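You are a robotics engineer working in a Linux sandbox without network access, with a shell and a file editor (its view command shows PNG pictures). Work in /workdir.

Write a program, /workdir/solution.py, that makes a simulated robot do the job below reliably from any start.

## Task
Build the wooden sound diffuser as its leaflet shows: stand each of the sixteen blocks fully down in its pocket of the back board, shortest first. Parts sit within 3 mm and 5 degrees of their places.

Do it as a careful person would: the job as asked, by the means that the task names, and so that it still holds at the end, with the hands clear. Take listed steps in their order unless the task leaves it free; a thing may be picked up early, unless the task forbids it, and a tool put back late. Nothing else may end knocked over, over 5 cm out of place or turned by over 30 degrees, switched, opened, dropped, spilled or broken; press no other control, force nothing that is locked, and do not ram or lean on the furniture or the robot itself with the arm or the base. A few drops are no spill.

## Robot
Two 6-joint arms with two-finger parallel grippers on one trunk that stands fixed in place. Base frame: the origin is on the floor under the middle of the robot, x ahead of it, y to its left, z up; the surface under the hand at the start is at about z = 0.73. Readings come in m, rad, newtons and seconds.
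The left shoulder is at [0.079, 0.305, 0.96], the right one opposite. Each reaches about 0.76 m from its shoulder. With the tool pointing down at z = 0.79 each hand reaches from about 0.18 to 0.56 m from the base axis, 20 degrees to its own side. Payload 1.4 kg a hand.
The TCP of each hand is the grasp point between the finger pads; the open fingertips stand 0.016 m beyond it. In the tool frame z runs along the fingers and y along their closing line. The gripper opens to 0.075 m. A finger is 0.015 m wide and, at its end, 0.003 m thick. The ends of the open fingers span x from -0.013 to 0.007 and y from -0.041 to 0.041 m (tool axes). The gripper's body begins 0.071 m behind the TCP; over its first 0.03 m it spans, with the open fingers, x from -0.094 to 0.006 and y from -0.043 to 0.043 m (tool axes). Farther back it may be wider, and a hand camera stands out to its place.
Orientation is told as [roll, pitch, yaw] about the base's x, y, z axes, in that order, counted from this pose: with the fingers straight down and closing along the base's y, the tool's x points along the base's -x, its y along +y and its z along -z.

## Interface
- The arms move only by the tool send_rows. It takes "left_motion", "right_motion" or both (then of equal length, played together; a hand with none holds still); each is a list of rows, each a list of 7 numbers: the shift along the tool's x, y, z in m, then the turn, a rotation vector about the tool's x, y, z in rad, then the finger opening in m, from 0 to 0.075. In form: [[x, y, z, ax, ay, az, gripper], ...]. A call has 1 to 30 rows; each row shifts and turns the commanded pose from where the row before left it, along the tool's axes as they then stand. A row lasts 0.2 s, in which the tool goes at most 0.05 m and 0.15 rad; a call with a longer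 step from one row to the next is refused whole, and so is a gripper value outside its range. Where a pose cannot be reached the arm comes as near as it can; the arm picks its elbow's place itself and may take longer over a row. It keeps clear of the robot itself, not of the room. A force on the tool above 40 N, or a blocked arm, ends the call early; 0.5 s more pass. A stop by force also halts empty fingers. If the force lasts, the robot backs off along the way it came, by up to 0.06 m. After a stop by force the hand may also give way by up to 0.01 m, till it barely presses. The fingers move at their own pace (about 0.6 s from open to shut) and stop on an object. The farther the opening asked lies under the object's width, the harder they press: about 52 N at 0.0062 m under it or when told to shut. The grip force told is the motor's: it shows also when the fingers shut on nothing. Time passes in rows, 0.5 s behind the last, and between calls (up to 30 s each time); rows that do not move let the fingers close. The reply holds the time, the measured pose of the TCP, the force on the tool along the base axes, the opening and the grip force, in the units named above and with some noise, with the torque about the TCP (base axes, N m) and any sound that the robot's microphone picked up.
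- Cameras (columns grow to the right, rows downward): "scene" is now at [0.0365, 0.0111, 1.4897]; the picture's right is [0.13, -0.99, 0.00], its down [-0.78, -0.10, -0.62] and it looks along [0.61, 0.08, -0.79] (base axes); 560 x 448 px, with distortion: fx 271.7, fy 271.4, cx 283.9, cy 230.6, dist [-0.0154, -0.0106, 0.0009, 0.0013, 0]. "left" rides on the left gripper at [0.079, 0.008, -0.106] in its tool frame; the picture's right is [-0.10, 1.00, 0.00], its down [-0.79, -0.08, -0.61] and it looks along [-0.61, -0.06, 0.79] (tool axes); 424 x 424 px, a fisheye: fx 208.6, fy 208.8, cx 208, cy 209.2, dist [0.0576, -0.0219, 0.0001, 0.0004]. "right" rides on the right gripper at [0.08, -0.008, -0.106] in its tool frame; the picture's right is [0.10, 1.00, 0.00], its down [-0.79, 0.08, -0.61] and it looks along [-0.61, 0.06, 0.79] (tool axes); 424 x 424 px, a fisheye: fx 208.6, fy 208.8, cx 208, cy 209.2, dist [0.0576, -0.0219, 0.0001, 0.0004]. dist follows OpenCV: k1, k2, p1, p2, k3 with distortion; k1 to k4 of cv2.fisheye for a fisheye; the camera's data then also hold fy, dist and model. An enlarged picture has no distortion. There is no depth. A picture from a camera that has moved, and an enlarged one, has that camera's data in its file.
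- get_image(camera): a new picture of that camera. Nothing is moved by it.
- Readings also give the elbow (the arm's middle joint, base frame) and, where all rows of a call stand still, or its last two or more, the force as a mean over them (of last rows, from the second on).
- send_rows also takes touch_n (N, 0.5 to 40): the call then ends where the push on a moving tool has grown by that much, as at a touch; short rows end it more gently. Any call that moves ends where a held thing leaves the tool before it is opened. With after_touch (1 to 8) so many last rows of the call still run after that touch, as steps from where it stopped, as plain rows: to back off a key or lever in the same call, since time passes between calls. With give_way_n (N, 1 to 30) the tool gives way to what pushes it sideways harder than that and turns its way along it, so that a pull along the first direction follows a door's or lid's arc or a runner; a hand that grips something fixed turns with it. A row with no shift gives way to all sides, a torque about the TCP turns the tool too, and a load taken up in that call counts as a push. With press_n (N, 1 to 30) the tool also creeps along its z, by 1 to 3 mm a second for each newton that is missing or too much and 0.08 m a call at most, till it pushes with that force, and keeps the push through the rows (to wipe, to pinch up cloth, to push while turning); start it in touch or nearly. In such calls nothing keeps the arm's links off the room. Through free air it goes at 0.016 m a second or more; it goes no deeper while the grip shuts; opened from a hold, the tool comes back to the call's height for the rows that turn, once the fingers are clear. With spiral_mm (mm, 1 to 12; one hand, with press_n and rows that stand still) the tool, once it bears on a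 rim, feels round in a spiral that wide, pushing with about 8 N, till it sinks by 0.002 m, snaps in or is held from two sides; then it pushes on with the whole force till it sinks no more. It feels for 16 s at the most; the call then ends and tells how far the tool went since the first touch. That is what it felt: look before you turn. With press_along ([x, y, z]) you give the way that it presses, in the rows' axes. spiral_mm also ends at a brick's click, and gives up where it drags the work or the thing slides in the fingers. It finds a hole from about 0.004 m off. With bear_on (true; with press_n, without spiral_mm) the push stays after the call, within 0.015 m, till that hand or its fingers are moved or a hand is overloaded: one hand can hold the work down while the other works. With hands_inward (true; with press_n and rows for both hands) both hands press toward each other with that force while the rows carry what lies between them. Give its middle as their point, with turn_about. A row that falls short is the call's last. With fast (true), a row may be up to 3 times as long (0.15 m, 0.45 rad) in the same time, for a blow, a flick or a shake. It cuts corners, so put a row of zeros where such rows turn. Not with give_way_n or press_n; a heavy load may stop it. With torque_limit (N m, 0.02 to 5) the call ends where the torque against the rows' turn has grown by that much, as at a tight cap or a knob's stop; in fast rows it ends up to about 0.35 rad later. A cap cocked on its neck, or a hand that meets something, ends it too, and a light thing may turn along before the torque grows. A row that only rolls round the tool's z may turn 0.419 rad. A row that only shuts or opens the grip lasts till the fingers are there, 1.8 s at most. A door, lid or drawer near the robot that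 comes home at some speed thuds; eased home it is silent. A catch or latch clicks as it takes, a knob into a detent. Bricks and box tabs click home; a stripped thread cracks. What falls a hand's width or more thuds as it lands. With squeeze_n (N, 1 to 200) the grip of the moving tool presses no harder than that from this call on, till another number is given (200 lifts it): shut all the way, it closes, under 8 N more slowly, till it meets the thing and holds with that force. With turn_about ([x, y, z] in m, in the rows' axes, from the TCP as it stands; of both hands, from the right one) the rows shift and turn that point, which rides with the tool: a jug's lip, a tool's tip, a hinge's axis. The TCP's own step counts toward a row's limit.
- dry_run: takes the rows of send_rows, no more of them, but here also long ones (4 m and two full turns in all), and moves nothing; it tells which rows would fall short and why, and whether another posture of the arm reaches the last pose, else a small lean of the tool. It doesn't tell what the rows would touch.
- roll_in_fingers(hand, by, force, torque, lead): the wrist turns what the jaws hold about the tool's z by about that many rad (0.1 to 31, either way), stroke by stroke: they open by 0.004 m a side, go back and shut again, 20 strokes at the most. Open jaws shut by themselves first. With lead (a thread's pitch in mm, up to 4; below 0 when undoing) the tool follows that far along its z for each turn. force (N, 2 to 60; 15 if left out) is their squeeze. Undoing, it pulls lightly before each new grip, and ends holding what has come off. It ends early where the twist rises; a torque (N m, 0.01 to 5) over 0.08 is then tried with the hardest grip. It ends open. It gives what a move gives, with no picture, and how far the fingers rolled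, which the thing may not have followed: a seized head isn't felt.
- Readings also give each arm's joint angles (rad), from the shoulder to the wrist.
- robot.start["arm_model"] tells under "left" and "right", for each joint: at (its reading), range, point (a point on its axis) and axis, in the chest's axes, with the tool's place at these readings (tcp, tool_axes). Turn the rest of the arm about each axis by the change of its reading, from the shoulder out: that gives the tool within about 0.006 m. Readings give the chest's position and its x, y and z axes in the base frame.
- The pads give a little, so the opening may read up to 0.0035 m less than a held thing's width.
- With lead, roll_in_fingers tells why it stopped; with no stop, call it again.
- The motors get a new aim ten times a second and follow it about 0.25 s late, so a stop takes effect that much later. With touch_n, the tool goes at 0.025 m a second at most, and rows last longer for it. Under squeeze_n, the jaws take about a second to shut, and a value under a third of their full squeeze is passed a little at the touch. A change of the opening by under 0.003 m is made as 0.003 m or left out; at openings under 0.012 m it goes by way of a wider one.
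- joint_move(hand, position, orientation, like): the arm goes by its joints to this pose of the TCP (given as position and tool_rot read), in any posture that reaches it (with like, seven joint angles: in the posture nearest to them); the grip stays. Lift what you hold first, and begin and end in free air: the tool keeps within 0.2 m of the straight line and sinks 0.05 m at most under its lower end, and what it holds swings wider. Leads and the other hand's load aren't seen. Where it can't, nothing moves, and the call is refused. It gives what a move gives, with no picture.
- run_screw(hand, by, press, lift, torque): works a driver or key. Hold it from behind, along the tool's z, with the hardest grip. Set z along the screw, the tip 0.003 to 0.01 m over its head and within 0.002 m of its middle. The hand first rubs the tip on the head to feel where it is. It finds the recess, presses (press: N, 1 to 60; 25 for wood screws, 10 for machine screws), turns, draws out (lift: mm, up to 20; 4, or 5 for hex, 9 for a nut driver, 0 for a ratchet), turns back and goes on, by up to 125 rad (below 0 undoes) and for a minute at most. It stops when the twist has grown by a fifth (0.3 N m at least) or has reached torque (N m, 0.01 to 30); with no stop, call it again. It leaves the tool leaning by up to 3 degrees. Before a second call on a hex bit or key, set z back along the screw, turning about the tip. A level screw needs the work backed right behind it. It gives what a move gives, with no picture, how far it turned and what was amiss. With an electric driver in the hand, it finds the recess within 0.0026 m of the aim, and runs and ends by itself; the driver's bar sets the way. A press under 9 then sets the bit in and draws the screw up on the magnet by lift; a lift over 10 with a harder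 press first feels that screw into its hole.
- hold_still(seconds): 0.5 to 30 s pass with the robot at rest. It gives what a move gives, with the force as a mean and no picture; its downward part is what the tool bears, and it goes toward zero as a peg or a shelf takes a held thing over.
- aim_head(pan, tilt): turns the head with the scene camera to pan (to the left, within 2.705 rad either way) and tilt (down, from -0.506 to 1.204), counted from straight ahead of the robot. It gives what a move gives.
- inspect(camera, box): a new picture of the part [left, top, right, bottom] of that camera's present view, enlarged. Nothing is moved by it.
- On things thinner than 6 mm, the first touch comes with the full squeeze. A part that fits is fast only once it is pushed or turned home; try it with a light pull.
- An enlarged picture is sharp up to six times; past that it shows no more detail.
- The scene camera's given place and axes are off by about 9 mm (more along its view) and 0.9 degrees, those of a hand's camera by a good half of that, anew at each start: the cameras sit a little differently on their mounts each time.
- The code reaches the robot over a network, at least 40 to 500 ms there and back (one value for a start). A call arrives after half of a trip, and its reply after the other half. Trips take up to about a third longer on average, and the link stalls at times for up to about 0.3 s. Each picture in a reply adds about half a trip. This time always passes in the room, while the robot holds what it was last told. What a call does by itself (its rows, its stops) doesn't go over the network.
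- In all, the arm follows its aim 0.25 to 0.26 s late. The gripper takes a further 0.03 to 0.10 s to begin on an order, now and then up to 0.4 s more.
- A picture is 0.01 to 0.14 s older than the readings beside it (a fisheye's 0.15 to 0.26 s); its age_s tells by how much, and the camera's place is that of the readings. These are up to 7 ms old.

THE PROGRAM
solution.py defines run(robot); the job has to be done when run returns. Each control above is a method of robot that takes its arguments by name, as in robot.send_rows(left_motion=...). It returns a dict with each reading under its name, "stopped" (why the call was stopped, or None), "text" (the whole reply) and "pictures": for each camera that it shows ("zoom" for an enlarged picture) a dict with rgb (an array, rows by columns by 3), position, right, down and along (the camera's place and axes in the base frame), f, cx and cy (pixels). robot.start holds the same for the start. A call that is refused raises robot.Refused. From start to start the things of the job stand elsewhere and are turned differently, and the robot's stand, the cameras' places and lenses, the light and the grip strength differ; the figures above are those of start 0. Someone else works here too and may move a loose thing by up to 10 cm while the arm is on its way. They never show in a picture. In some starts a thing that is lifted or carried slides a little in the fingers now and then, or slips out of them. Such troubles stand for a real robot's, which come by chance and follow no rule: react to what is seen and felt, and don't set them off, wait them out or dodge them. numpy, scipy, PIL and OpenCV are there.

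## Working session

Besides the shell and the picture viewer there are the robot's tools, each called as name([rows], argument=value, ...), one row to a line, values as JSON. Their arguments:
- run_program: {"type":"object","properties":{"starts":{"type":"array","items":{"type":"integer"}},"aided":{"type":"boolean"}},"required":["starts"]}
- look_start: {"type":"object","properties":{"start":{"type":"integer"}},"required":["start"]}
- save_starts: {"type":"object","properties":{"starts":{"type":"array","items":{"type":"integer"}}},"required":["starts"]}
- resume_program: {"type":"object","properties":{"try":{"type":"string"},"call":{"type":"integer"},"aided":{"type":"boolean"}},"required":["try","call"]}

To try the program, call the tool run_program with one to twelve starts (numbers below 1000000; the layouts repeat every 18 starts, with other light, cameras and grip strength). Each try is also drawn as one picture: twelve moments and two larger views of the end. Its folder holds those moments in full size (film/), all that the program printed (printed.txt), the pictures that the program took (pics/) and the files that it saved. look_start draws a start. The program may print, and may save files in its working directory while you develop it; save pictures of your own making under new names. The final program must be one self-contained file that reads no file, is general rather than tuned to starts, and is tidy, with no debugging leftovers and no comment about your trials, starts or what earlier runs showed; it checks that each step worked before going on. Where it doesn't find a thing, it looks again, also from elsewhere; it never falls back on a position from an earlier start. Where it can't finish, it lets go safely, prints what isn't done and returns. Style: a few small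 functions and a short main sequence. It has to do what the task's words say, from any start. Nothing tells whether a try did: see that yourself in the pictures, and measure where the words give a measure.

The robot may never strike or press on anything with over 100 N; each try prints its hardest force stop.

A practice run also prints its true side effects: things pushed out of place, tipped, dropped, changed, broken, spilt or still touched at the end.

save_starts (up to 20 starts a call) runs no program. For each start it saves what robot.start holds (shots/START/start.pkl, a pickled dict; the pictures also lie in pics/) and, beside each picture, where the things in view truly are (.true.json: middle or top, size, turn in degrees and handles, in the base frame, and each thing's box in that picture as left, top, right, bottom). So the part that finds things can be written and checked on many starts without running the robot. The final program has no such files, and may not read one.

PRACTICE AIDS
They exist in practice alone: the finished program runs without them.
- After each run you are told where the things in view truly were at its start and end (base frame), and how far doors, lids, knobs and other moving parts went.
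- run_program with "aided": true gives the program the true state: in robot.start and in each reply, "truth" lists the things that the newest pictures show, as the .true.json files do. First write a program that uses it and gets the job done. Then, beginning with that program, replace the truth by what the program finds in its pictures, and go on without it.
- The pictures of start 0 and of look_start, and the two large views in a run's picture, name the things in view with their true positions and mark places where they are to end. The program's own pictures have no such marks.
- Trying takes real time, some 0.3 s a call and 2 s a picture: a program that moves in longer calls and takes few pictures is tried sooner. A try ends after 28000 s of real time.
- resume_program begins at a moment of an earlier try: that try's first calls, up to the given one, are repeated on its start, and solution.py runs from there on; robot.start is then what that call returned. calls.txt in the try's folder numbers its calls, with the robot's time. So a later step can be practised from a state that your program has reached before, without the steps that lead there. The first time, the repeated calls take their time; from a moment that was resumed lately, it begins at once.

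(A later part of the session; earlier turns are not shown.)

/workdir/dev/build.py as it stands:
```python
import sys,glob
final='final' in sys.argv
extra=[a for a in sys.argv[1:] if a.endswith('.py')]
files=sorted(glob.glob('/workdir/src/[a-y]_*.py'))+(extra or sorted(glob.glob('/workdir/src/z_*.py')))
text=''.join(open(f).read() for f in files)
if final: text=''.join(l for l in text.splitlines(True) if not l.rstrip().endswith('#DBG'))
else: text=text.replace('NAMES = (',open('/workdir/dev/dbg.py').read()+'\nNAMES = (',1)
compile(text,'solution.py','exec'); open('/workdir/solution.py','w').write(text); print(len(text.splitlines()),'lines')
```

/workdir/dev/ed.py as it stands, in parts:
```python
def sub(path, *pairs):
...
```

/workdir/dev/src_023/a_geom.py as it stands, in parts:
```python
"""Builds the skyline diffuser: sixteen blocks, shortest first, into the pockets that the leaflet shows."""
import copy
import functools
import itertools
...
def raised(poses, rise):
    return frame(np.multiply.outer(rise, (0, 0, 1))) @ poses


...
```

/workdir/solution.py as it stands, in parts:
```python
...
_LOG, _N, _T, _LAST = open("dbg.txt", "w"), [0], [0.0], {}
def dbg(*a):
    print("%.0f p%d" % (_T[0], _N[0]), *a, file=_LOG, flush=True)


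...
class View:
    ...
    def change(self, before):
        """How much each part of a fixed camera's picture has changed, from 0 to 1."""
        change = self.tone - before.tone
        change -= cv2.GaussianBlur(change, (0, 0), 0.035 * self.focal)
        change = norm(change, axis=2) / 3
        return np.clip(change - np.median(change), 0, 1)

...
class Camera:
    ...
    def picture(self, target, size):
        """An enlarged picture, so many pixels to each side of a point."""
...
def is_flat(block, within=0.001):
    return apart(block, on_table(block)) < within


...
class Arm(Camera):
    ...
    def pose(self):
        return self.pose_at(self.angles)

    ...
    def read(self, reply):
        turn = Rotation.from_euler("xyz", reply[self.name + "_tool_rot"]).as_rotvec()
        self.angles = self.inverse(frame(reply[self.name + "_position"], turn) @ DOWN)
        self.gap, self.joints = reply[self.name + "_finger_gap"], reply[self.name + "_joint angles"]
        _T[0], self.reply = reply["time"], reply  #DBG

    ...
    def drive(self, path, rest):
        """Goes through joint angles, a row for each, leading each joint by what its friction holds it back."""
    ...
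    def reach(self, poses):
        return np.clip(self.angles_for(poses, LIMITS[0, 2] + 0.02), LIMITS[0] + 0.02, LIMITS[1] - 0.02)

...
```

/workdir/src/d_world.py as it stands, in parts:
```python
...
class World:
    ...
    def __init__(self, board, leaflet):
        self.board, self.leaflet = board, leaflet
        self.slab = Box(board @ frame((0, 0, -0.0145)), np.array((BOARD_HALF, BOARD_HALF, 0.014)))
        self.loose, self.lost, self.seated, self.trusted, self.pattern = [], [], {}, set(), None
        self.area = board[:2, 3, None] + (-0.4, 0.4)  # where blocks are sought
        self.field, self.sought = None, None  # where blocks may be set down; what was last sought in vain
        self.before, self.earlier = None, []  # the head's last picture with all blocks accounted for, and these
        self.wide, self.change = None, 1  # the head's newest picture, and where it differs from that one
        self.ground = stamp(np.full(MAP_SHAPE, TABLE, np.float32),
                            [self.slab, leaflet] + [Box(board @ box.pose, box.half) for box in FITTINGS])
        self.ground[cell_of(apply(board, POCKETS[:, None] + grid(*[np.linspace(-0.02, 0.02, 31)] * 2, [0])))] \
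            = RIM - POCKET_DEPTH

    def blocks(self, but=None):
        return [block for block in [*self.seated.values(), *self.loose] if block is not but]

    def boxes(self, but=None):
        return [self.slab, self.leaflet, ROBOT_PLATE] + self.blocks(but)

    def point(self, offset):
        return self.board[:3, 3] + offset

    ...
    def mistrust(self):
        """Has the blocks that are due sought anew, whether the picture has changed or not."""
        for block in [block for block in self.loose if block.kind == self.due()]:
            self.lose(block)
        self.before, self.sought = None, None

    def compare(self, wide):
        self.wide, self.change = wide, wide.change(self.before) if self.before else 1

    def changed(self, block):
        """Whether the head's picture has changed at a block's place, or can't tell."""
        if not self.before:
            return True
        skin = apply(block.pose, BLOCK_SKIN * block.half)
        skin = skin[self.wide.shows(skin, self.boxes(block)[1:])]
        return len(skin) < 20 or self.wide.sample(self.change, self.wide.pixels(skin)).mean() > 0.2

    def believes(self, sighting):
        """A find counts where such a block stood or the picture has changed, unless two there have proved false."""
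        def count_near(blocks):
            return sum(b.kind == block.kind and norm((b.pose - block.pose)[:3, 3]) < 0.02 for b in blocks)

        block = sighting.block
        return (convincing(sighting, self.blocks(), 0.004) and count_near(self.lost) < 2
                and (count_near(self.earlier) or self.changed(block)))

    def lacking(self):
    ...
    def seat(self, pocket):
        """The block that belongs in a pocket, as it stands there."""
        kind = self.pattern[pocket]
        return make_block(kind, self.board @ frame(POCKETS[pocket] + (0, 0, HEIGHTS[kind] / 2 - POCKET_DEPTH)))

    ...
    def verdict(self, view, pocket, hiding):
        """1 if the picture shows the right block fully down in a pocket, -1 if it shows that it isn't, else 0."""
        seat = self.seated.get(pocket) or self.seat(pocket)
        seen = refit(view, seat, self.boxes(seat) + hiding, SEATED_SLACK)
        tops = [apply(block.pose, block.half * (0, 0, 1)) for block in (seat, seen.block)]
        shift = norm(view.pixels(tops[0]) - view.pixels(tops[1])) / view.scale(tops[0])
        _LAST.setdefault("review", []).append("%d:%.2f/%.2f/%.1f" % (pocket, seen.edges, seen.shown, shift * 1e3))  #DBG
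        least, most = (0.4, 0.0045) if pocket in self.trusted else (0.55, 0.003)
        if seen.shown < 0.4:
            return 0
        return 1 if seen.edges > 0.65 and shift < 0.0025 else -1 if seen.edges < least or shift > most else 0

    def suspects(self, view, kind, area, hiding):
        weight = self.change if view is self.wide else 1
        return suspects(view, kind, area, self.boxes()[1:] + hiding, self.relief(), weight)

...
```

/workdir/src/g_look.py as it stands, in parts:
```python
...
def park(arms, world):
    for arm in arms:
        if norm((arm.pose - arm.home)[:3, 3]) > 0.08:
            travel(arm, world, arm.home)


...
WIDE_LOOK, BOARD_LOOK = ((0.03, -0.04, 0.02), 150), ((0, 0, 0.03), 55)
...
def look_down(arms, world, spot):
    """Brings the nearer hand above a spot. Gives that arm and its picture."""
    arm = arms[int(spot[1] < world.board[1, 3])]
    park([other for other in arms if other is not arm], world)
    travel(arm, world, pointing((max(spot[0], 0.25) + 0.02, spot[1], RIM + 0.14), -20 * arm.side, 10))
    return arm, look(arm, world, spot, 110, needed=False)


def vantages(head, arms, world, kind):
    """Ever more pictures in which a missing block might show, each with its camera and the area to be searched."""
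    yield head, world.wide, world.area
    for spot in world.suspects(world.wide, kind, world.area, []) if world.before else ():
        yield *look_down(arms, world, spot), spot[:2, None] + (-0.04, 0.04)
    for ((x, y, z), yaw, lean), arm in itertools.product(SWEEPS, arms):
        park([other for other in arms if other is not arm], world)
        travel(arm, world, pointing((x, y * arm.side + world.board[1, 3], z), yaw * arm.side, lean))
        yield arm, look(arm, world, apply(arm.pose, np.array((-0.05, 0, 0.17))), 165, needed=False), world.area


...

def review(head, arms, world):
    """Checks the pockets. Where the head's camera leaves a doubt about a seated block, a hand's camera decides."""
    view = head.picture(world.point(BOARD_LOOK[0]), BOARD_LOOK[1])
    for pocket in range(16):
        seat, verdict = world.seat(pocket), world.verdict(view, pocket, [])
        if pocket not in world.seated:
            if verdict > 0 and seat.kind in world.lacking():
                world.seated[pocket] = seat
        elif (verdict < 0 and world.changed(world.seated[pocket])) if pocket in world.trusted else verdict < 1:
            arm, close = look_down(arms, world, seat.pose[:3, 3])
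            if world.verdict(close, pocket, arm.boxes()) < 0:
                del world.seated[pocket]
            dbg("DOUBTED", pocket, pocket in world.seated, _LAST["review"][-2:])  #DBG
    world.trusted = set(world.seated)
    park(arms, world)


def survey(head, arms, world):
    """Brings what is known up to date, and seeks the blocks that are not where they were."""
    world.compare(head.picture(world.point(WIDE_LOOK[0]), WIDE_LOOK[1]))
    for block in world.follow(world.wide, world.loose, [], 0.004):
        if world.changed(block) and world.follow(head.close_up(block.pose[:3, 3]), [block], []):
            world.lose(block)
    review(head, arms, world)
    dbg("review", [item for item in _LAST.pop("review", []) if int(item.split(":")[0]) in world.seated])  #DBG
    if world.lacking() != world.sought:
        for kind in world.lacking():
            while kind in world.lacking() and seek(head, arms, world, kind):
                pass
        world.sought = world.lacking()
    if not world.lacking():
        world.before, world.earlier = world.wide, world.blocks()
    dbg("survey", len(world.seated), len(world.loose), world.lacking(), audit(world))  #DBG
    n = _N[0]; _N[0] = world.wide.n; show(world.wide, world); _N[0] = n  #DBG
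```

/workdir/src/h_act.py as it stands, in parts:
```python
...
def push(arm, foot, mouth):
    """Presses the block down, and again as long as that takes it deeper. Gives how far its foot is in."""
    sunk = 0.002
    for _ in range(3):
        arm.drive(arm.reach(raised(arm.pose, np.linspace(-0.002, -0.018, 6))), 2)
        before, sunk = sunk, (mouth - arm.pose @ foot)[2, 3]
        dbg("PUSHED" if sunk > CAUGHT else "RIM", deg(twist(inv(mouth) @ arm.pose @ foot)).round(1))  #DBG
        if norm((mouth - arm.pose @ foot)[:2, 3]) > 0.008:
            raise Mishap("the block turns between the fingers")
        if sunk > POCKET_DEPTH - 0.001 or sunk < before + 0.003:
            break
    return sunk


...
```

```bash
cd /workdir/dev; ./lg 024_start96 | grep MOVE | tail -1; python - <<'E'
from ed import sub
sub('g_look.py',
 (('def review(','def survey('),'''def review(head, arms, world):
    """Checks the seated blocks. A hand's camera decides on those that are unconfirmed or that the head's doubts."""
    view = head.picture(world.point(BOARD_LOOK[0]), BOARD_LOOK[1])
    for pocket, block in list(world.seated.items()):
        if pocket not in world.trusted or world.verdict(view, pocket, []) < 0 and world.changed(block):
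            arm, close = look_down(arms, world, block.pose[:3, 3])
            if world.verdict(close, pocket, arm.boxes()) < 0:
                del world.seated[pocket]
            dbg("DOUBTED", pocket, pocket in world.seated, _LAST["review"][-2:])  #DBG
    world.trusted = set(world.seated)
    park(arms, world)


'''),
 ("for spot in world.suspects(world.wide, kind, world.area, []) if world.before else ():","for spot in world.suspects(world.wide, kind, world.area, []):"),
 ("""        world.before, world.earlier = world.wide, world.blocks()
""","""        world.before, world.earlier, world.counted = world.wide, world.blocks(), True
"""))
sub('d_world.py',
 ("""        self.before, self.earlier = None, []  # the head's last picture with all blocks accounted for, and these
        self.wide, self.change = None, 1  # the head's newest picture, and where it differs from that one
""","""        self.before, self.earlier = None, []  # the head's last picture with all blocks accounted for, and these
        self.wide, self.change = None, None  # the head's newest picture, and where it differs from that one
        self.counted = False  # whether all blocks were accounted for once
"""),
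 ("        self.before, self.sought = None, None\n","        self.counted, self.sought = False, None\n"),
 ("""        self.wide, self.change = wide, wide.change(self.before) if self.before else 1
""","""        self.before = self.before or wide
        self.wide, self.change = wide, wide.change(self.before)
"""),
 ("""        if not self.before:
            return True
""",""),
 ("""                and (count_near(self.earlier) or self.changed(block)))
""","""                and (count_near(self.earlier) or self.changed(block) or is_flat(block) and not self.counted))
"""),
 ("        seat = self.seated.get(pocket) or self.seat(pocket)\n","        seat = self.seated[pocket]\n"))
sub('h_act.py',
 ("""        arm.drive(arm.reach(raised(arm.pose, np.linspace(-0.002, -0.018, 6))), 2)
""","""        with contextlib.suppress(Mishap):
            arm.drive(arm.reach(raised(arm.pose, np.linspace(-0.002, -0.018, 6))), 2)
        dbg("force", arm.reply[arm.name + "_force"], "j2 %.2f" % arm.angles[2])  #DBG
"""))
sub('a_geom.py',("import copy\n","import contextlib\nimport copy\n"))
E
python build.py; cat > fake.py <<'E'
E
python - <<'E'
import re
s=open('/workdir/solution.py').read()
import ast,builtins
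t=ast.parse(s); defined=set(dir(builtins))
for n in ast.walk(t):
    if isinstance(n,(ast.FunctionDef,ast.ClassDef)): defined.add(n.name)
    elif isinstance(n,ast.Name) and isinstance(n.ctx,ast.Store): defined.add(n.id)
    elif isinstance(n,ast.arg): defined.add(n.arg)
    elif isinstance(n,ast.alias): defined.add((n.asname or n.name).split('.')[0])
    elif isinstance(n,ast.ExceptHandler): defined.add(n.name)
print({n.id for n in ast.walk(t) if isinstance(n,ast.Name)}-defined)
E
```

```text
131 p32 MOVE pale right 14 1.8 [0.45 -0.27 0.74] lean 35 [0.3 -0.07]
1608 lines
set()
```

```bash
cd /workdir/dev; ls ../runs/024_start96/film; python - <<'E'
import cv2,glob,numpy as np
f=sorted(glob.glob('../runs/024_start96/film/*'))
ims=[cv2.imread(x) for x in f[-3:]]; print([i.shape for i in ims],f[-3:])
h=520; cv2.imwrite('z.png',np.hstack([cv2.resize(i,(int(i.shape[1]*h/i.shape[0]),h)) for i in ims[-2:]]))
E
```

```text
00_0s.png
01_8s.png
02_29s.png
03_40s.png
04_51s.png
05_68s.png
06_84s.png
07_103s.png
08_115s.png
09_131s.png
10_156s.png
11_167s.png
[(400, 640, 3), (400, 640, 3), (400, 640, 3)] ['../runs/024_start96/film/09_131s.png', '../runs/024_start96/film/10_156s.png', '../runs/024_start96/film/11_167s.png']
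```

View /workdir/dev/z.png

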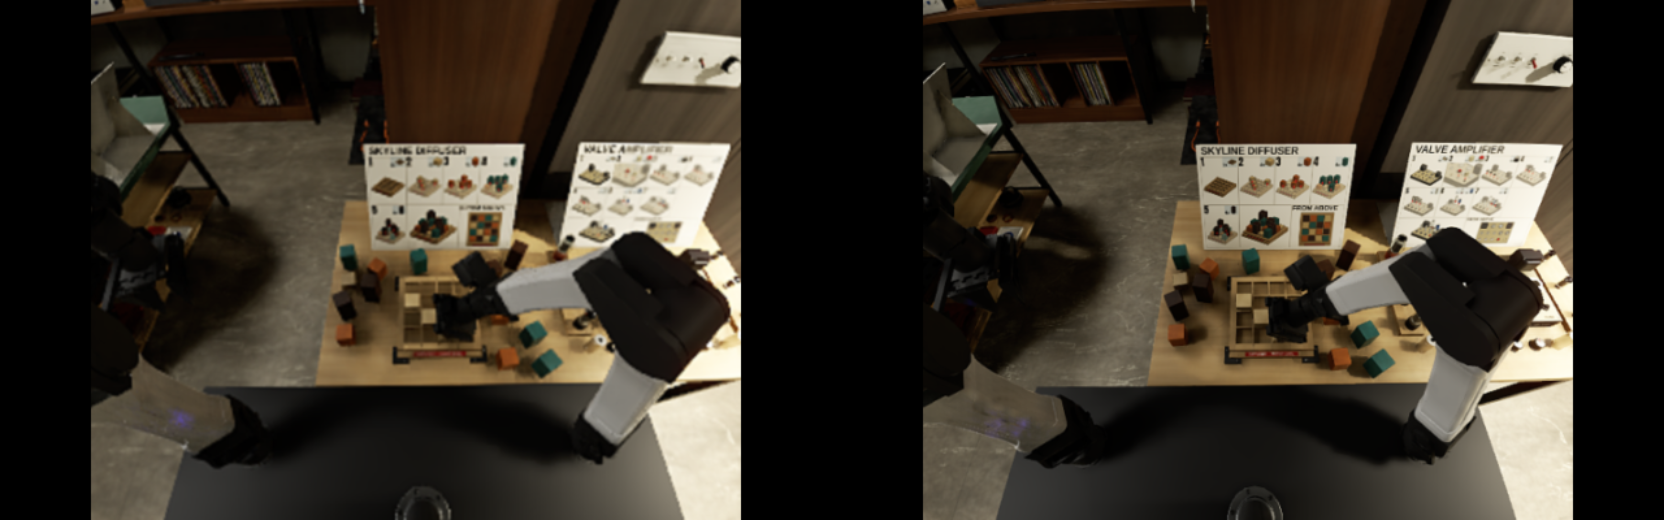

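run_program(starts=[90,94,96,99,102,105,107,92], aided=true)

```text
start 90: the program crashed; ended at 395 s after 240 calls; force stops 0; side effects: none; picture: runs/025_start90/film.png
truly, at the start (base frame, m): pale diffuser block middle [0.551, -0.213, 0.745], turned 97.0 degrees; pale diffuser block middle [0.586, -0.146, 0.745], turned -133.0 degrees; pale diffuser block middle [0.306, 0.13, 0.745], turned -100.0 degrees; pale diffuser block middle [0.592, -0.324, 0.745], turned 144.0 degrees; orange diffuser block middle [0.592, 0.196, 0.755], turned 45.0 degrees; orange diffuser block middle [0.454, -0.336, 0.755], turned 69.0 degrees; orange diffuser block middle [0.293, -0.2, 0.755], turned 63.0 degrees; orange diffuser block middle [0.327, 0.224, 0.755], turned -81.0 degrees; teal diffuser block middle [0.488, 0.133, 0.765], turned -56.0 degrees; teal diffuser block middle [0.46, -0.266, 0.765], turned -25.0 degrees; teal diffuser block middle [0.319, -0.296, 0.765], turned 146.0 degrees; teal diffuser block middle [0.494, 0.214, 0.765], turned 100.0 degrees; dark diffuser block middle [0.376, -0.213, 0.775], turned -95.0 degrees; dark diffuser block middle [0.562, 0.122, 0.775], turned -144.0 degrees; dark diffuser block middle [0.378, 0.118, 0.775], turned 22.0 degrees; dark diffuser block middle [0.574, 0.005, 0.775], turned -111.0 degrees
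truly, at the end (base frame, m): pale diffuser block middle [0.442, 0.02, 0.76], turned 90.0 degrees; pale diffuser block middle [0.487, -0.114, 0.76], turned 180.0 degrees; pale diffuser block middle [0.398, -0.024, 0.76], turned -90.0 degrees; pale diffuser block middle [0.353, -0.069, 0.76], turned 179.0 degrees; orange diffuser block middle [0.592, 0.196, 0.755], turned 45.0 degrees; orange diffuser block middle [0.442, -0.114, 0.77], turned 0.0 degrees; orange diffuser block middle [0.293, -0.2, 0.755], turned 63.0 degrees; orange diffuser block middle [0.353, 0.02, 0.77], turned -91.0 degrees; teal diffuser block middle [0.488, 0.133, 0.765], turned -56.0 degrees; teal diffuser block middle [0.306, 0.119, 0.765], turned -89.0 degrees; teal diffuser block middle [0.319, -0.296, 0.765], turned 146.0 degrees; teal diffuser block middle [0.494, 0.214, 0.765], turned 100.0 degrees; dark diffuser block middle [0.376, -0.213, 0.775], turned -95.0 degrees; dark diffuser block middle [0.562, 0.122, 0.775], turned -144.0 degrees; dark diffuser block middle [0.378, 0.118, 0.775], turned 22.0 degrees; dark diffuser block middle [0.574, 0.005, 0.775], turned -111.0 degrees
Traceback (most recent call last):
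  File "solution.py", line 1606, in run
    build(robot, head, arms, world)
    ~~~~~^^^^^^^^^^^^^^^^^^^^^^^^^^
  File "solution.py", line 1592, in build
    carry_out(world, move)
    ~~~~~~~~~^^^^^^^^^^^^^
  File "solution.py", line 1529, in carry_out
    move = approach(arm, world, move)
  File "solution.py", line 1365, in approach
    block = follow_block(arm, world, move.block, 120)
  File "solution.py", line 1353, in follow_block
    if any(other is block for other in world.follow(view, world.loose, arm.boxes())):
                                       ~~~~~~~~~~~~^^^^^^^^^^^^^^^^^^^^^^^^^^^^^^^^
  File "solution.py", line 681, in follow
    dbg("doubt", NAMES[block.kind], block.pose[:3, 3], "%.2f %.2f" % again[1:])  #DBG
                                                       ~~~~~~~~~~~~^~~~~~~~~~~
TypeError: not all arguments converted during string formatting

start 94: the program crashed; ended at 369 s after 215 calls; force stops 0; side effects: none; picture: runs/025_start94/film.png
truly, at the start (base frame, m): pale diffuser block middle [0.344, -0.193, 0.745], turned -12.0 degrees; pale diffuser block middle [0.474, 0.177, 0.745], turned 137.0 degrees; pale diffuser block middle [0.315, 0.114, 0.745], turned -38.0 degrees; pale diffuser block middle [0.476, -0.212, 0.745], turned -31.0 degrees; orange diffuser block middle [0.383, 0.12, 0.755], turned -91.0 degrees; orange diffuser block middle [0.182, -0.228, 0.755], turned -156.0 degrees; orange diffuser block middle [0.185, -0.373, 0.755], turned 0.0 degrees; orange diffuser block middle [0.488, 0.011, 0.755], turned -90.0 degrees; teal diffuser block middle [0.477, -0.085, 0.765], turned 156.0 degrees; teal diffuser block middle [0.504, -0.301, 0.765], turned 82.0 degrees; teal diffuser block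 middle [0.253, -0.206, 0.765], turned -138.0 degrees; teal diffuser block middle [0.477, 0.094, 0.765], turned 132.0 degrees; dark diffuser block middle [0.248, -0.331, 0.775], turned 111.0 degrees; dark diffuser block middle [0.387, 0.185, 0.775], turned -88.0 degrees; dark diffuser block middle [0.234, 0.143, 0.775], turned -19.0 degrees; dark diffuser block middle [0.411, -0.264, 0.775], turned -179.0 degrees
truly, at the end (base frame, m): pale diffuser block middle [0.252, -0.069, 0.76], turned 0.0 degrees; pale diffuser block middle [0.297, -0.025, 0.76], turned 90.0 degrees; pale diffuser block middle [0.342, 0.02, 0.76], turned 0.0 degrees; pale diffuser block middle [0.387, -0.114, 0.76], turned 180.0 degrees; orange diffuser block middle [0.387, -0.025, 0.77], turned -91.0 degrees; orange diffuser block middle [0.182, -0.228, 0.755], turned -156.0 degrees; orange diffuser block middle [0.185, -0.373, 0.755], turned 0.0 degrees; orange diffuser block middle [0.503, -0.03, 0.755], turned -89.0 degrees; teal diffuser block middle [0.477, -0.085, 0.765], turned 156.0 degrees; teal diffuser block middle [0.504, -0.301, 0.765], turned 82.0 degrees; teal diffuser block middle [0.253, -0.206, 0.765], turned -138.0 degrees; teal diffuser block middle [0.477, 0.094, 0.765], turned 132.0 degrees; dark diffuser block middle [0.248, -0.331, 0.775], turned 111.0 degrees; dark diffuser block middle [0.387, 0.185, 0.775], turned -88.0 degrees; dark diffuser block middle [0.234, 0.143, 0.775], turned -19.0 degrees; dark diffuser block middle [0.411, -0.264, 0.775], turned -179.0 degrees
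Trying anew: test drop.
Traceback (most recent call last):
  File "solution.py", line 1606, in run
    build(robot, head, arms, world)
    ~~~~~^^^^^^^^^^^^^^^^^^^^^^^^^^
  File "solution.py", line 1592, in build
    carry_out(world, move)
    ~~~~~~~~~^^^^^^^^^^^^^
  File "solution.py", line 1530, in carry_out
    pick(arm, world, move)
    ~~~~^^^^^^^^^^^^^^^^^^
  File "solution.py", line 1400, in pick
    block = follow_block(arm, world, move.block, 100)
  File "solution.py", line 1353, in follow_block
    if any(other is block for other in world.follow(view, world.loose, arm.boxes())):
                                       ~~~~~~~~~~~~^^^^^^^^^^^^^^^^^^^^^^^^^^^^^^^^
  File "solution.py", line 681, in follow
    dbg("doubt", NAMES[block.kind], block.pose[:3, 3], "%.2f %.2f" % again[1:])  #DBG
                                                       ~~~~~~~~~~~~^~~~~~~~~~~
TypeError: not all arguments converted during string formatting

start 96: the program crashed; ended at 176 s after 100 calls; force stops 0; side effects: none; picture: runs/025_start96/film.png
truly, at the start (base frame, m): pale diffuser block middle [0.45, -0.273, 0.745], turned -147.0 degrees; pale diffuser block middle [0.469, 0.2, 0.745], turned -80.0 degrees; pale diffuser block middle [0.283, 0.119, 0.745], turned 66.0 degrees; pale diffuser block middle [0.372, -0.305, 0.745], turned -65.0 degrees; orange diffuser block middle [0.307, 0.186, 0.755], turned 5.0 degrees; orange diffuser block middle [0.358, -0.208, 0.755], turned -90.0 degrees; orange diffuser block middle [0.241, -0.206, 0.755], turned 5.0 degrees; orange diffuser block middle [0.5, 0.12, 0.755], turned -126.0 degrees; teal diffuser block middle [0.537, 0.203, 0.765], turned 98.0 degrees; teal diffuser block middle [0.226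, -0.295, 0.765], turned -60.0 degrees; teal diffuser block middle [0.297, -0.276, 0.765], turned 112.0 degrees; teal diffuser block middle [0.52, 0.002, 0.765], turned 22.0 degrees; dark diffuser block middle [0.465, -0.193, 0.775], turned 111.0 degrees; dark diffuser block middle [0.378, 0.193, 0.775], turned 26.0 degrees; dark diffuser block middle [0.428, 0.129, 0.775], turned 171.0 degrees; dark diffuser block middle [0.529, -0.274, 0.775], turned 56.0 degrees
truly, at the end (base frame, m): pale diffuser block middle [0.392, 0.021, 0.76], turned -90.0 degrees; pale diffuser block middle [0.469, 0.2, 0.745], turned -80.0 degrees; pale diffuser block middle [0.312, 0.092, 0.75], turned 2.0 degrees; pale diffuser block middle [0.303, -0.069, 0.76], turned -90.0 degrees; orange diffuser block middle [0.307, 0.186, 0.755], turned 5.0 degrees; orange diffuser block middle [0.358, -0.208, 0.755], turned -90.0 degrees; orange diffuser block middle [0.241, -0.206, 0.755], turned 5.0 degrees; orange diffuser block middle [0.5, 0.12, 0.755], turned -126.0 degrees; teal diffuser block middle [0.537, 0.203, 0.765], turned 98.0 degrees; teal diffuser block middle [0.226, -0.295, 0.765], turned -60.0 degrees; teal diffuser block middle [0.297, -0.276, 0.765], turned 112.0 degrees; teal diffuser block middle [0.52, 0.002, 0.765], turned 22.0 degrees; dark diffuser block middle [0.465, -0.193, 0.775], turned 111.0 degrees; dark diffuser block middle [0.378, 0.193, 0.775], turned 26.0 degrees; dark diffuser block middle [0.428, 0.129, 0.775], turned 171.0 degrees; dark diffuser block middle [0.529, -0.274, 0.775], turned 56.0 degrees
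Trying anew: test drop.
Traceback (most recent call last):
  File "solution.py", line 1606, in run
    build(robot, head, arms, world)
    ~~~~~^^^^^^^^^^^^^^^^^^^^^^^^^^
  File "solution.py", line 1592, in build
    carry_out(world, move)
    ~~~~~~~~~^^^^^^^^^^^^^
  File "solution.py", line 1529, in carry_out
    move = approach(arm, world, move)
  File "solution.py", line 1365, in approach
    block = follow_block(arm, world, move.block, 120)
  File "solution.py", line 1353, in follow_block
    if any(other is block for other in world.follow(view, world.loose, arm.boxes())):
                                       ~~~~~~~~~~~~^^^^^^^^^^^^^^^^^^^^^^^^^^^^^^^^
  File "solution.py", line 681, in follow
    dbg("doubt", NAMES[block.kind], block.pose[:3, 3], "%.2f %.2f" % again[1:])  #DBG
                                                       ~~~~~~~~~~~~^~~~~~~~~~~
TypeError: not all arguments converted during string formatting

start 99: the program crashed; ended at 85 s after 41 calls; force stops 0; side effects: none; picture: runs/025_start99/film.png
truly, at the start (base frame, m): pale diffuser block middle [0.629, -0.182, 0.745], turned 57.0 degrees; pale diffuser block middle [0.425, 0.113, 0.745], turned -79.0 degrees; pale diffuser block middle [0.336, 0.185, 0.745], turned 86.0 degrees; pale diffuser block middle [0.638, -0.107, 0.745], turned 40.0 degrees; orange diffuser block middle [0.318, 0.121, 0.755], turned 52.0 degrees; orange diffuser block middle [0.481, -0.291, 0.755], turned 84.0 degrees; orange diffuser block middle [0.542, -0.217, 0.755], turned -128.0 degrees; orange diffuser block middle [0.614, -0.021, 0.755], turned 3.0 degrees; teal diffuser block middle [0.487, 0.112, 0.765], turned -99.0 degrees; teal diffuser block middle [0.399, -0.216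, 0.765], turned -173.0 degrees; teal diffuser block middle [0.4, -0.287, 0.765], turned -49.0 degrees; teal diffuser block middle [0.618, 0.071, 0.765], turned -172.0 degrees; dark diffuser block middle [0.466, -0.204, 0.775], turned -102.0 degrees; dark diffuser block middle [0.535, 0.202, 0.775], turned 13.0 degrees; dark diffuser block middle [0.405, 0.193, 0.775], turned 100.0 degrees; dark diffuser block middle [0.612, -0.305, 0.775], turned 87.0 degrees
truly, at the end (base frame, m): pale diffuser block middle [0.603, -0.247, 0.745], turned 66.0 degrees; pale diffuser block middle [0.425, 0.113, 0.745], turned -79.0 degrees; pale diffuser block middle [0.336, 0.185, 0.745], turned 86.0 degrees; pale diffuser block middle [0.638, -0.107, 0.745], turned 40.0 degrees; orange diffuser block middle [0.318, 0.121, 0.755], turned 52.0 degrees; orange diffuser block middle [0.481, -0.291, 0.755], turned 84.0 degrees; orange diffuser block middle [0.542, -0.217, 0.755], turned -128.0 degrees; orange diffuser block middle [0.614, -0.021, 0.755], turned 3.0 degrees; teal diffuser block middle [0.487, 0.112, 0.765], turned -99.0 degrees; teal diffuser block middle [0.399, -0.216, 0.765], turned -173.0 degrees; teal diffuser block middle [0.4, -0.287, 0.765], turned -49.0 degrees; teal diffuser block middle [0.618, 0.071, 0.765], turned -172.0 degrees; dark diffuser block middle [0.466, -0.204, 0.775], turned -102.0 degrees; dark diffuser block middle [0.535, 0.202, 0.775], turned 13.0 degrees; dark diffuser block middle [0.405, 0.193, 0.775], turned 100.0 degrees; dark diffuser block middle [0.612, -0.305, 0.775], turned 87.0 degrees
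Trying anew: test drop.
Traceback (most recent call last):
  File "solution.py", line 1606, in run
    build(robot, head, arms, world)
    ~~~~~^^^^^^^^^^^^^^^^^^^^^^^^^^
  File "solution.py", line 1592, in build
    carry_out(world, move)
    ~~~~~~~~~^^^^^^^^^^^^^
  File "solution.py", line 1530, in carry_out
    pick(arm, world, move)
    ~~~~^^^^^^^^^^^^^^^^^^
  File "solution.py", line 1400, in pick
    block = follow_block(arm, world, move.block, 100)
  File "solution.py", line 1353, in follow_block
    if any(other is block for other in world.follow(view, world.loose, arm.boxes())):
                                       ~~~~~~~~~~~~^^^^^^^^^^^^^^^^^^^^^^^^^^^^^^^^
  File "solution.py", line 681, in follow
    dbg("doubt", NAMES[block.kind], block.pose[:3, 3], "%.2f %.2f" % again[1:])  #DBG
                                                       ~~~~~~~~~~~~^~~~~~~~~~~
TypeError: not all arguments converted during string formatting

start 102: the program ran to its end; ended at 1139 s after 615 calls; force stops 0; side effects: none; picture: runs/025_start102/film.png
truly, at the start (base frame, m): pale diffuser block middle [0.382, -0.229, 0.745], turned 117.0 degrees; pale diffuser block middle [0.371, 0.2, 0.745], turned -89.0 degrees; pale diffuser block middle [0.243, 0.207, 0.745], turned 42.0 degrees; pale diffuser block middle [0.535, -0.147, 0.745], turned 142.0 degrees; orange diffuser block middle [0.498, 0.121, 0.755], turned -72.0 degrees; orange diffuser block middle [0.249, -0.312, 0.755], turned 46.0 degrees; orange diffuser block middle [0.521, -0.32, 0.755], turned 95.0 degrees; orange diffuser block middle [0.536, 0.02, 0.755], turned 65.0 degrees; teal diffuser block middle [0.518, 0.206, 0.765], turned 30.0 degrees; teal diffuser block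 middle [0.256, -0.215, 0.765], turned 102.0 degrees; teal diffuser block middle [0.399, -0.33, 0.765], turned -108.0 degrees; teal diffuser block middle [0.387, 0.139, 0.765], turned 92.0 degrees; dark diffuser block middle [0.494, -0.252, 0.775], turned -173.0 degrees; dark diffuser block middle [0.324, 0.123, 0.775], turned -103.0 degrees; dark diffuser block middle [0.228, 0.13, 0.775], turned -91.0 degrees; dark diffuser block middle [0.544, -0.052, 0.775], turned -82.0 degrees
truly, at the end (base frame, m): pale diffuser block middle [0.348, -0.026, 0.76], turned -90.0 degrees; pale diffuser block middle [0.393, 0.019, 0.76], turned 179.0 degrees; pale diffuser block middle [0.303, -0.07, 0.76], turned -90.0 degrees; pale diffuser block middle [0.437, -0.115, 0.76], turned 0.0 degrees; orange diffuser block middle [0.437, -0.026, 0.77], turned -1.0 degrees; orange diffuser block middle [0.303, 0.02, 0.77], turned 180.0 degrees; orange diffuser block middle [0.347, -0.07, 0.77], turned -180.0 degrees; orange diffuser block middle [0.393, -0.115, 0.77], turned 90.0 degrees; teal diffuser block middle [0.302, -0.115, 0.78], turned -90.0 degrees; teal diffuser block middle [0.438, -0.071, 0.78], turned 90.0 degrees; teal diffuser block middle [0.393, -0.025, 0.78], turned 0.0 degrees; teal diffuser block middle [0.348, 0.019, 0.78], turned 90.0 degrees; dark diffuser block middle [0.347, -0.115, 0.79], turned -180.0 degrees; dark diffuser block middle [0.437, 0.019, 0.79], turned -90.0 degrees; dark diffuser block middle [0.303, -0.026, 0.79], turned 180.0 degrees; dark diffuser block middle [0.392, -0.071, 0.79], turned 90.0 degrees
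Trying anew: test drop.
Trying anew: test drop.
Trying anew: test drop.
Trying anew: the fingers do not get down beside the block.
All sixteen blocks are in their pockets.

start 105: the program crashed; ended at 474 s after 263 calls; force stops 0; side effects: none; picture: runs/025_start105/film.png
truly, at the start (base frame, m): pale diffuser block middle [0.352, -0.144, 0.745], turned -82.0 degrees; pale diffuser block middle [0.359, 0.25, 0.745], turned -34.0 degrees; pale diffuser block middle [0.284, 0.226, 0.745], turned 117.0 degrees; pale diffuser block middle [0.233, -0.171, 0.745], turned 3.0 degrees; orange diffuser block middle [0.49, 0.244, 0.755], turned 33.0 degrees; orange diffuser block middle [0.386, -0.233, 0.755], turned 136.0 degrees; orange diffuser block middle [0.189, -0.258, 0.755], turned -10.0 degrees; orange diffuser block middle [0.473, 0.004, 0.755], turned 140.0 degrees; teal diffuser block middle [0.412, 0.169, 0.765], turned -30.0 degrees; teal diffuser block middle [0.491, -0.108, 0.765], turned 155.0 degrees; teal diffuser block middle [0.29, -0.227, 0.765], turned 87.0 degrees; teal diffuser block middle [0.491, 0.125, 0.765], turned 155.0 degrees; dark diffuser block middle [0.479, -0.189, 0.775], turned 49.0 degrees; dark diffuser block middle [0.333, 0.156, 0.775], turned 133.0 degrees; dark diffuser block middle [0.197, 0.182, 0.775], turned -25.0 degrees; dark diffuser block middle [0.482, -0.277, 0.775], turned 142.0 degrees
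truly, at the end (base frame, m): pale diffuser block middle [0.253, -0.02, 0.76], turned 180.0 degrees; pale diffuser block middle [0.343, 0.07, 0.76], turned 180.0 degrees; pale diffuser block middle [0.388, -0.064, 0.76], turned 90.0 degrees; pale diffuser block middle [0.298, 0.025, 0.76], turned -1.0 degrees; orange diffuser block middle [0.387, 0.025, 0.77], turned 90.0 degrees; orange diffuser block middle [0.253, 0.07, 0.77], turned -90.0 degrees; orange diffuser block middle [0.189, -0.258, 0.755], turned -10.0 degrees; orange diffuser block middle [0.342, -0.065, 0.77], turned -180.0 degrees; teal diffuser block middle [0.412, 0.169, 0.765], turned -30.0 degrees; teal diffuser block middle [0.491, -0.108, 0.765], turned 155.0 degrees; teal diffuser block middle [0.28, -0.16, 0.765], turned 91.0 degrees; teal diffuser block middle [0.491, 0.125, 0.765], turned 155.0 degrees; dark diffuser block middle [0.479, -0.189, 0.775], turned 49.0 degrees; dark diffuser block middle [0.333, 0.156, 0.775], turned 133.0 degrees; dark diffuser block middle [0.197, 0.182, 0.775], turned -25.0 degrees; dark diffuser block middle [0.482, -0.277, 0.775], turned 142.0 degrees
Trying anew: test drop.
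Traceback (most recent call last):
  File "solution.py", line 1606, in run
    build(robot, head, arms, world)
    ~~~~~^^^^^^^^^^^^^^^^^^^^^^^^^^
  File "solution.py", line 1592, in build
    carry_out(world, move)
    ~~~~~~~~~^^^^^^^^^^^^^
  File "solution.py", line 1530, in carry_out
    pick(arm, world, move)
    ~~~~^^^^^^^^^^^^^^^^^^
  File "solution.py", line 1400, in pick
    block = follow_block(arm, world, move.block, 100)
  File "solution.py", line 1353, in follow_block
    if any(other is block for other in world.follow(view, world.loose, arm.boxes())):
                                       ~~~~~~~~~~~~^^^^^^^^^^^^^^^^^^^^^^^^^^^^^^^^
  File "solution.py", line 681, in follow
    dbg("doubt", NAMES[block.kind], block.pose[:3, 3], "%.2f %.2f" % again[1:])  #DBG
                                                       ~~~~~~~~~~~~^~~~~~~~~~~
TypeError: not all arguments converted during string formatting

start 107: the program ran to its end; ended at 1699 s after 1116 calls; force stops 0; side effects: wd pale2 on the floor; picture: runs/025_start107/film.png
truly, at the start (base frame, m): pale diffuser block middle [0.409, -0.206, 0.745], turned -84.0 degrees; pale diffuser block middle [0.329, 0.153, 0.745], turned -179.0 degrees; pale diffuser block middle [0.199, 0.214, 0.745], turned 0.0 degrees; pale diffuser block middle [0.49, -0.33, 0.745], turned 74.0 degrees; orange diffuser block middle [0.483, 0.036, 0.755], turned -155.0 degrees; orange diffuser block middle [0.255, -0.321, 0.755], turned 63.0 degrees; orange diffuser block middle [0.491, -0.26, 0.755], turned -137.0 degrees; orange diffuser block middle [0.493, 0.143, 0.755], turned 96.0 degrees; teal diffuser block middle [0.397, 0.13, 0.765], turned -98.0 degrees; teal diffuser block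 middle [0.356, -0.294, 0.765], turned 34.0 degrees; teal diffuser block middle [0.26, -0.235, 0.765], turned -5.0 degrees; teal diffuser block middle [0.456, 0.204, 0.765], turned -7.0 degrees; dark diffuser block middle [0.338, -0.216, 0.775], turned -96.0 degrees; dark diffuser block middle [0.483, -0.092, 0.775], turned 120.0 degrees; dark diffuser block middle [0.259, 0.134, 0.775], turned 170.0 degrees; dark diffuser block middle [0.483, -0.163, 0.775], turned -65.0 degrees
truly, at the end (base frame, m): pale diffuser block middle [0.297, -0.024, 0.76], turned 0.0 degrees; pale diffuser block middle [0.253, -0.069, 0.76], turned 180.0 degrees; pale diffuser block middle [0.334, 1.08, 0.015], turned 113.0 degrees; pale diffuser block middle [0.387, -0.114, 0.76], turned -90.0 degrees; orange diffuser block middle [0.483, 0.036, 0.755], turned -155.0 degrees; orange diffuser block middle [0.422, -0.271, 0.755], turned 1.0 degrees; orange diffuser block middle [0.491, -0.26, 0.755], turned -137.0 degrees; orange diffuser block middle [0.493, 0.143, 0.755], turned 96.0 degrees; teal diffuser block middle [0.397, 0.13, 0.765], turned -98.0 degrees; teal diffuser block middle [0.356, -0.294, 0.765], turned 34.0 degrees; teal diffuser block middle [0.26, -0.235, 0.765], turned -5.0 degrees; teal diffuser block middle [0.456, 0.204, 0.765], turned -7.0 degrees; dark diffuser block middle [0.338, -0.216, 0.775], turned -96.0 degrees; dark diffuser block middle [0.483, -0.092, 0.775], turned 120.0 degrees; dark diffuser block middle [0.266, 0.103, 0.775], turned 120.0 degrees; dark diffuser block middle [0.339, 0.099, 0.775], turned 30.0 degrees
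Trying anew: test drop.
Trying anew: test drop.
Trying anew: the fingers do not hold the block.
Trying anew: the fingers do not hold the block.
Not done: pockets still empty: pale 1, orange 4, teal 4, dark 4

start 92: the program crashed; ended at 42 s after 24 calls; force stops 0; side effects: none; picture: runs/025_start92/film.png
truly, at the start (base frame, m): pale diffuser block middle [0.576, -0.211, 0.745], turned 51.0 degrees; pale diffuser block middle [0.398, 0.113, 0.745], turned 101.0 degrees; pale diffuser block middle [0.587, 0.103, 0.745], turned -160.0 degrees; pale diffuser block middle [0.59, -0.318, 0.745], turned -164.0 degrees; orange diffuser block middle [0.476, 0.185, 0.755], turned -71.0 degrees; orange diffuser block middle [0.462, -0.213, 0.755], turned 164.0 degrees; orange diffuser block middle [0.326, -0.32, 0.755], turned 143.0 degrees; orange diffuser block middle [0.374, 0.205, 0.755], turned 32.0 degrees; teal diffuser block middle [0.581, 0.0, 0.765], turned 51.0 degrees; teal diffuser block middle [0.378, -0.228, 0.765], turned 175.0 degrees; teal diffuser block middle [0.298, -0.247, 0.765], turned -53.0 degrees; teal diffuser block middle [0.503, 0.112, 0.765], turned 3.0 degrees; dark diffuser block middle [0.429, -0.311, 0.775], turned -15.0 degrees; dark diffuser block middle [0.275, 0.12, 0.775], turned -173.0 degrees; dark diffuser block middle [0.266, 0.194, 0.775], turned 179.0 degrees; dark diffuser block middle [0.585, -0.085, 0.775], turned -91.0 degrees
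truly, at the end (base frame, m): pale diffuser block middle [0.576, -0.211, 0.745], turned 51.0 degrees; pale diffuser block middle [0.341, 0.145, 0.745], turned 109.0 degrees; pale diffuser block middle [0.587, 0.103, 0.745], turned -160.0 degrees; pale diffuser block middle [0.59, -0.318, 0.745], turned -164.0 degrees; orange diffuser block middle [0.476, 0.185, 0.755], turned -71.0 degrees; orange diffuser block middle [0.462, -0.213, 0.755], turned 164.0 degrees; orange diffuser block middle [0.326, -0.32, 0.755], turned 143.0 degrees; orange diffuser block middle [0.374, 0.205, 0.755], turned 32.0 degrees; teal diffuser block middle [0.581, 0.0, 0.765], turned 51.0 degrees; teal diffuser block middle [0.378, -0.228, 0.765], turned 175.0 degrees; teal diffuser block middle [0.298, -0.247, 0.765], turned -53.0 degrees; teal diffuser block middle [0.503, 0.112, 0.765], turned 3.0 degrees; dark diffuser block middle [0.429, -0.311, 0.775], turned -15.0 degrees; dark diffuser block middle [0.275, 0.12, 0.775], turned -173.0 degrees; dark diffuser block middle [0.266, 0.194, 0.775], turned 179.0 degrees; dark diffuser block middle [0.585, -0.085, 0.775], turned -91.0 degrees
Traceback (most recent call last):
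  File "solution.py", line 1606, in run
    build(robot, head, arms, world)
    ~~~~~^^^^^^^^^^^^^^^^^^^^^^^^^^
  File "solution.py", line 1592, in build
    carry_out(world, move)
    ~~~~~~~~~^^^^^^^^^^^^^
  File "solution.py", line 1530, in carry_out
    pick(arm, world, move)
    ~~~~^^^^^^^^^^^^^^^^^^
  File "solution.py", line 1400, in pick
    block = follow_block(arm, world, move.block, 100)
  File "solution.py", line 1353, in follow_block
    if any(other is block for other in world.follow(view, world.loose, arm.boxes())):
                                       ~~~~~~~~~~~~^^^^^^^^^^^^^^^^^^^^^^^^^^^^^^^^
  File "solution.py", line 681, in follow
    dbg("doubt", NAMES[block.kind], block.pose[:3, 3], "%.2f %.2f" % again[1:])  #DBG
                                                       ~~~~~~~~~~~~^~~~~~~~~~~
TypeError: not all arguments converted during string formatting
```

```bash
cd /workdir/dev; sed -i 's/"%.2f %.2f" % again\[1:\])/"%.2f %.2f" % again[1:3])/' ../src/d_world.py; python - <<'E'
s=open('build.py').read()
s=s.replace("compile(text","""if not final: text+='''

_run = run


def run(robot):
    import traceback
    try:
        _run(robot)
    except Exception as e:
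        dbg("CRASH", traceback.format_exc()); print("CRASH", repr(e)[:150])
'''
compile(text""")
open('build.py','w').write(s)
E
./lg 025_start107 | grep -E "MISHAP|FOUND|LOST|survey|MOVE|fits|gap|at grasp" | cut -c1-135 | awk 'NR>2' | grep -v "fits.*False)\] " | head -70
```

```text
58 p27 fits [(0.56, False), (0.56, False), (0.6, False), (0.74, True)] [0.16 -0.36 0.76]
58 p29 fits [(0.69, True), (0.61, False), (0.59, False), (0.76, True)] [0.16 -0.36 0.75]
75 p31 fits [(0.74, True), (0.76, True)] [0.22 -0.45 0.75]
92 p40 fits [(0.77, True)] [0.2 0.21 0.74]
110 p49 fits [(0.69, True), (0.68, True), (0.68, True)] [0.31 -0.41 0.74]
128 p58 fits [(0.68, True)] [0.36 0.27 0.75]
144 p67 fits [(0.69, True), (0.74, True)] [0.51 0.27 0.75]
157 p76 fits [(0.69, True)] [0.44 -0.38 0.74]
172 p85 fits [(0.81, True), (0.74, True), (0.77, True)] [0.2 0.21 0.74]
172 p85 FOUND pale [0.2 0.21 0.74] [0. 0. 1.]
176 p85 survey 0 16 {} 
176 p85 MOVE pale right 9 1.2 [0.41 -0.21 0.74] lean 25 [0.3 -0.03]
186 p87 margin 0.012 at grasp [4.6 -0.3 0.6 0.1 0.6 0.2]
187 p87 gap 39.4
216 p95 survey 1 15 {} 
216 p95 MOVE pale left 14 1.3 [0.33 0.15 0.74] lean 20 [0.25 -0.07]
231 p98 margin 0.008 at grasp [1.4 1.2 -0.2 -0.2 -0.1 -0.1]
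232 p98 gap 39.4
241 p99 MISHAP test drop
250 p108 fits [(0.67, False), (0.42, False), (0.5, False), (0.68, True)] [0.3 0.13 0.75]
265 p110 fits [(0.83, True)] [0.31 0.13 0.74]
265 p110 FOUND pale [0.31 0.13 0.74] [0. 0. 1.]
269 p110 survey 1 15 {} 
269 p110 MOVE pale left 14 1.3 [0.31 0.13 0.74] lean 3 [0.25 -0.07]
278 p112 margin 0.016 at grasp [1. 0.3 0.5 -0. 0.3 0.1]
280 p112 gap 39.1
317 p120 survey 2 14 {} 
317 p120 MOVE dark left None 2.7 [0.26 0.13 0.77] lean 10 [0.26 0.1]
329 p122 margin 0.016 at grasp [0.5 -0.6 0.4 -0.1 0.2 0.1]
330 p122 gap 39.4
349 p127 survey 2 14 {} 
349 p127 MOVE pale left 4 2.0 [0.2 0.21 0.74] lean -15 [0.34 0.02]
359 p129 margin 0.016 at grasp [2. 0.2 0.8 -0. 0.3 -0.1]
360 p129 gap 39.1
367 p130 MISHAP test drop
574 p260 fits [(0.56, False), (0.61, False), (0.61, False), (0.69, True)] [0.17 -0.36 0.76]
574 p262 FOUND pale [0.17 -0.36 0.76] [0.48 0.81 0.34]
587 p262 survey 2 14 {} 
587 p262 MOVE dark right None 2.6 [0.48 -0.17 0.77] lean 20 [0.34 0.1]
601 p264 margin 0.016 at grasp [-1.6 1.9 -4.1 -0.6 -0. 0.1]
603 p264 gap 39.7
629 p269 survey 2 14 {} 
629 p269 MOVE pale right 3 1.7 [0.49 -0.34 0.74] lean 35 [0.39 -0.12]
641 p271 margin 0.016 at grasp [0.4 0.2 0.2 -0.4 0. -0.]
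642 p271 gap 39.4
684 p279 survey 3 13 {} 
684 p279 MOVE orange right None 8.4 [0.25 -0.33 0.76] lean 10 [0.42 -0.28]
696 p281 margin 0.016 at grasp [2.5 2.8 1.9 -0.7 0.3 0.2]
698 p281 gap 39.4
720 p286 survey 3 13 {} 
720 p286 MOVE pale right None 25.0 [0.17 -0.36 0.76] lean -5 [0.48 -0.19]
731 p288 margin 0.004 at grasp [0.9 0.4 0.4 -0.1 -0.1 -0.2]
732 p288 gap 0.0
732 p288 MISHAP the fingers do not hold the block
804 p337 fits [(0.53, False), (0.78, False), (0.74, False), (0.68, True)] [0.16 -0.36 0.76]
938 p410 fits [(0.67, False), (0.53, False), (0.62, False), (0.69, True)] [0.16 -0.36 0.76]
938 p410 FOUND pale [0.16 -0.36 0.76] [0.52 0.78 0.35]
952 p410 survey 3 13 {} 
952 p410 MOVE pale right None 23.5 [0.16 -0.36 0.76] lean -5 [0.48 -0.19]
964 p412 margin 0.008 at grasp [2.6 0.5 0.1 -0.1 0.2 -0.1]
966 p412 gap 0.0
966 p412 MISHAP the fingers do not hold the block
1119 p494 fits [(0.57, False), (0.63, False), (0.6, False), (0.69, True)] [0.16 0.28 0.76]
1132 p501 fits [(0.44, False), (0.76, True), (0.56, False), (0.73, True)] [0.16 -0.37 0.76]
1132 p504 FOUND pale [0.16 -0.37 0.76] [0.3 0.89 0.34]
1145 p504 survey 3 13 {} 
1145 p504 LOST pale [0.16 -0.37 0.76]
1203 p550 fits [(0.58, False), (0.55, False), (0.6, False), (0.68, True)] [0.16 0.27 0.76]
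1234 p565 fits [(0.71, True)] [0.22 -0.44 0.75]
1271 p583 fits [(0.68, True), (0.68, True), (0.68, True), (0.68, True)] [0.42 -0.46 0.75]
```

```bash
cd /workdir/dev; grep -h " force " ../runs/025*/dbg.txt | sed 's/.*force//; s/[][,]/ /g' | awk '{printf "%.0f ", sqrt($1^2+$2^2+$3^2)}'; echo; ./lg 025_start102 | grep -E "MISHAP|FOUND|LOST|MOVE.*None|fits|DOUBT" | cut -c1-135; ./lg 025_start102 | grep -B9 "get down" | cut -c1-130
```

```text
10 8 7 8 9 9 7 11 4 10 14 12 13 7 7 7 7 11 7 7 7 6 8 6 10 7 7 8 8 13 6 9 10 6 9 7 10 7 8 7 13 12 9 7 9 6 
158 p35 MISHAP test drop
168 p37 fits [(0.85, True), (0.71, False), (0.69, True)] [0.56 -0.15 0.74]
168 p37 FOUND pale [0.56 -0.15 0.74] [-0. -0. 1.]
225 p47 MOVE dark right None 2.8 [0.55 -0.06 0.77] lean 25 [0.42 -0.27]
284 p57 MISHAP test drop
293 p59 fits [(0.82, True)] [0.56 -0.15 0.74]
293 p59 FOUND pale [0.56 -0.15 0.74] [0. 0. 1.]
318 p62 MISHAP test drop
328 p65 fits [(0.29, False), (0.29, False), (0.29, False), (0.29, False)] [0.54 -0.11 0.76]
328 p66 fits [(0.92, True), (0.92, True), (0.92, True), (0.92, True)] [0.46 -0.12 0.77]
328 p66 FOUND pale [0.46 -0.12 0.77] [0. 0.02 1.]
328 p66 MOVE pale right None 0.8 [0.46 -0.12 0.77] lean 15 [0.34 -0.22]
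519 p96 MISHAP the fingers do not get down beside the block
464 p93 travel right lifts [0. 0. 0. 0.24 43.91] tries 1 lack -31.2
468 p94 look right score 0.76 fix [-1.9 -1.7 -7.9 -0.7 0.3 0.1]
468 p94 REPLANNED 0.7984570382193974
468 p94 travel right lifts [0. 4.15 17.4 30.87 43.91] tries 1 lack -70.0
470 p94 SHORT right hand out of reach, approached as far as the arm can: row 6 (row 6: the arm would meet the robot's body; short 
470 p95 look right score 0.88 fix [0.9 -0.1 0.1 0.6 -0.5 0.3]
481 p96 look right score 0.88 fix [1.9 -0.8 -1.3 -0.4 0. 0.]
499 p96 trim 7 [-49.21 3.35 1524.25]
519 p96 margin 0.016 at grasp [10. 11.8 0.4 6.9 3.4 57.7]
519 p96 MISHAP the fingers do not get down beside the block
```

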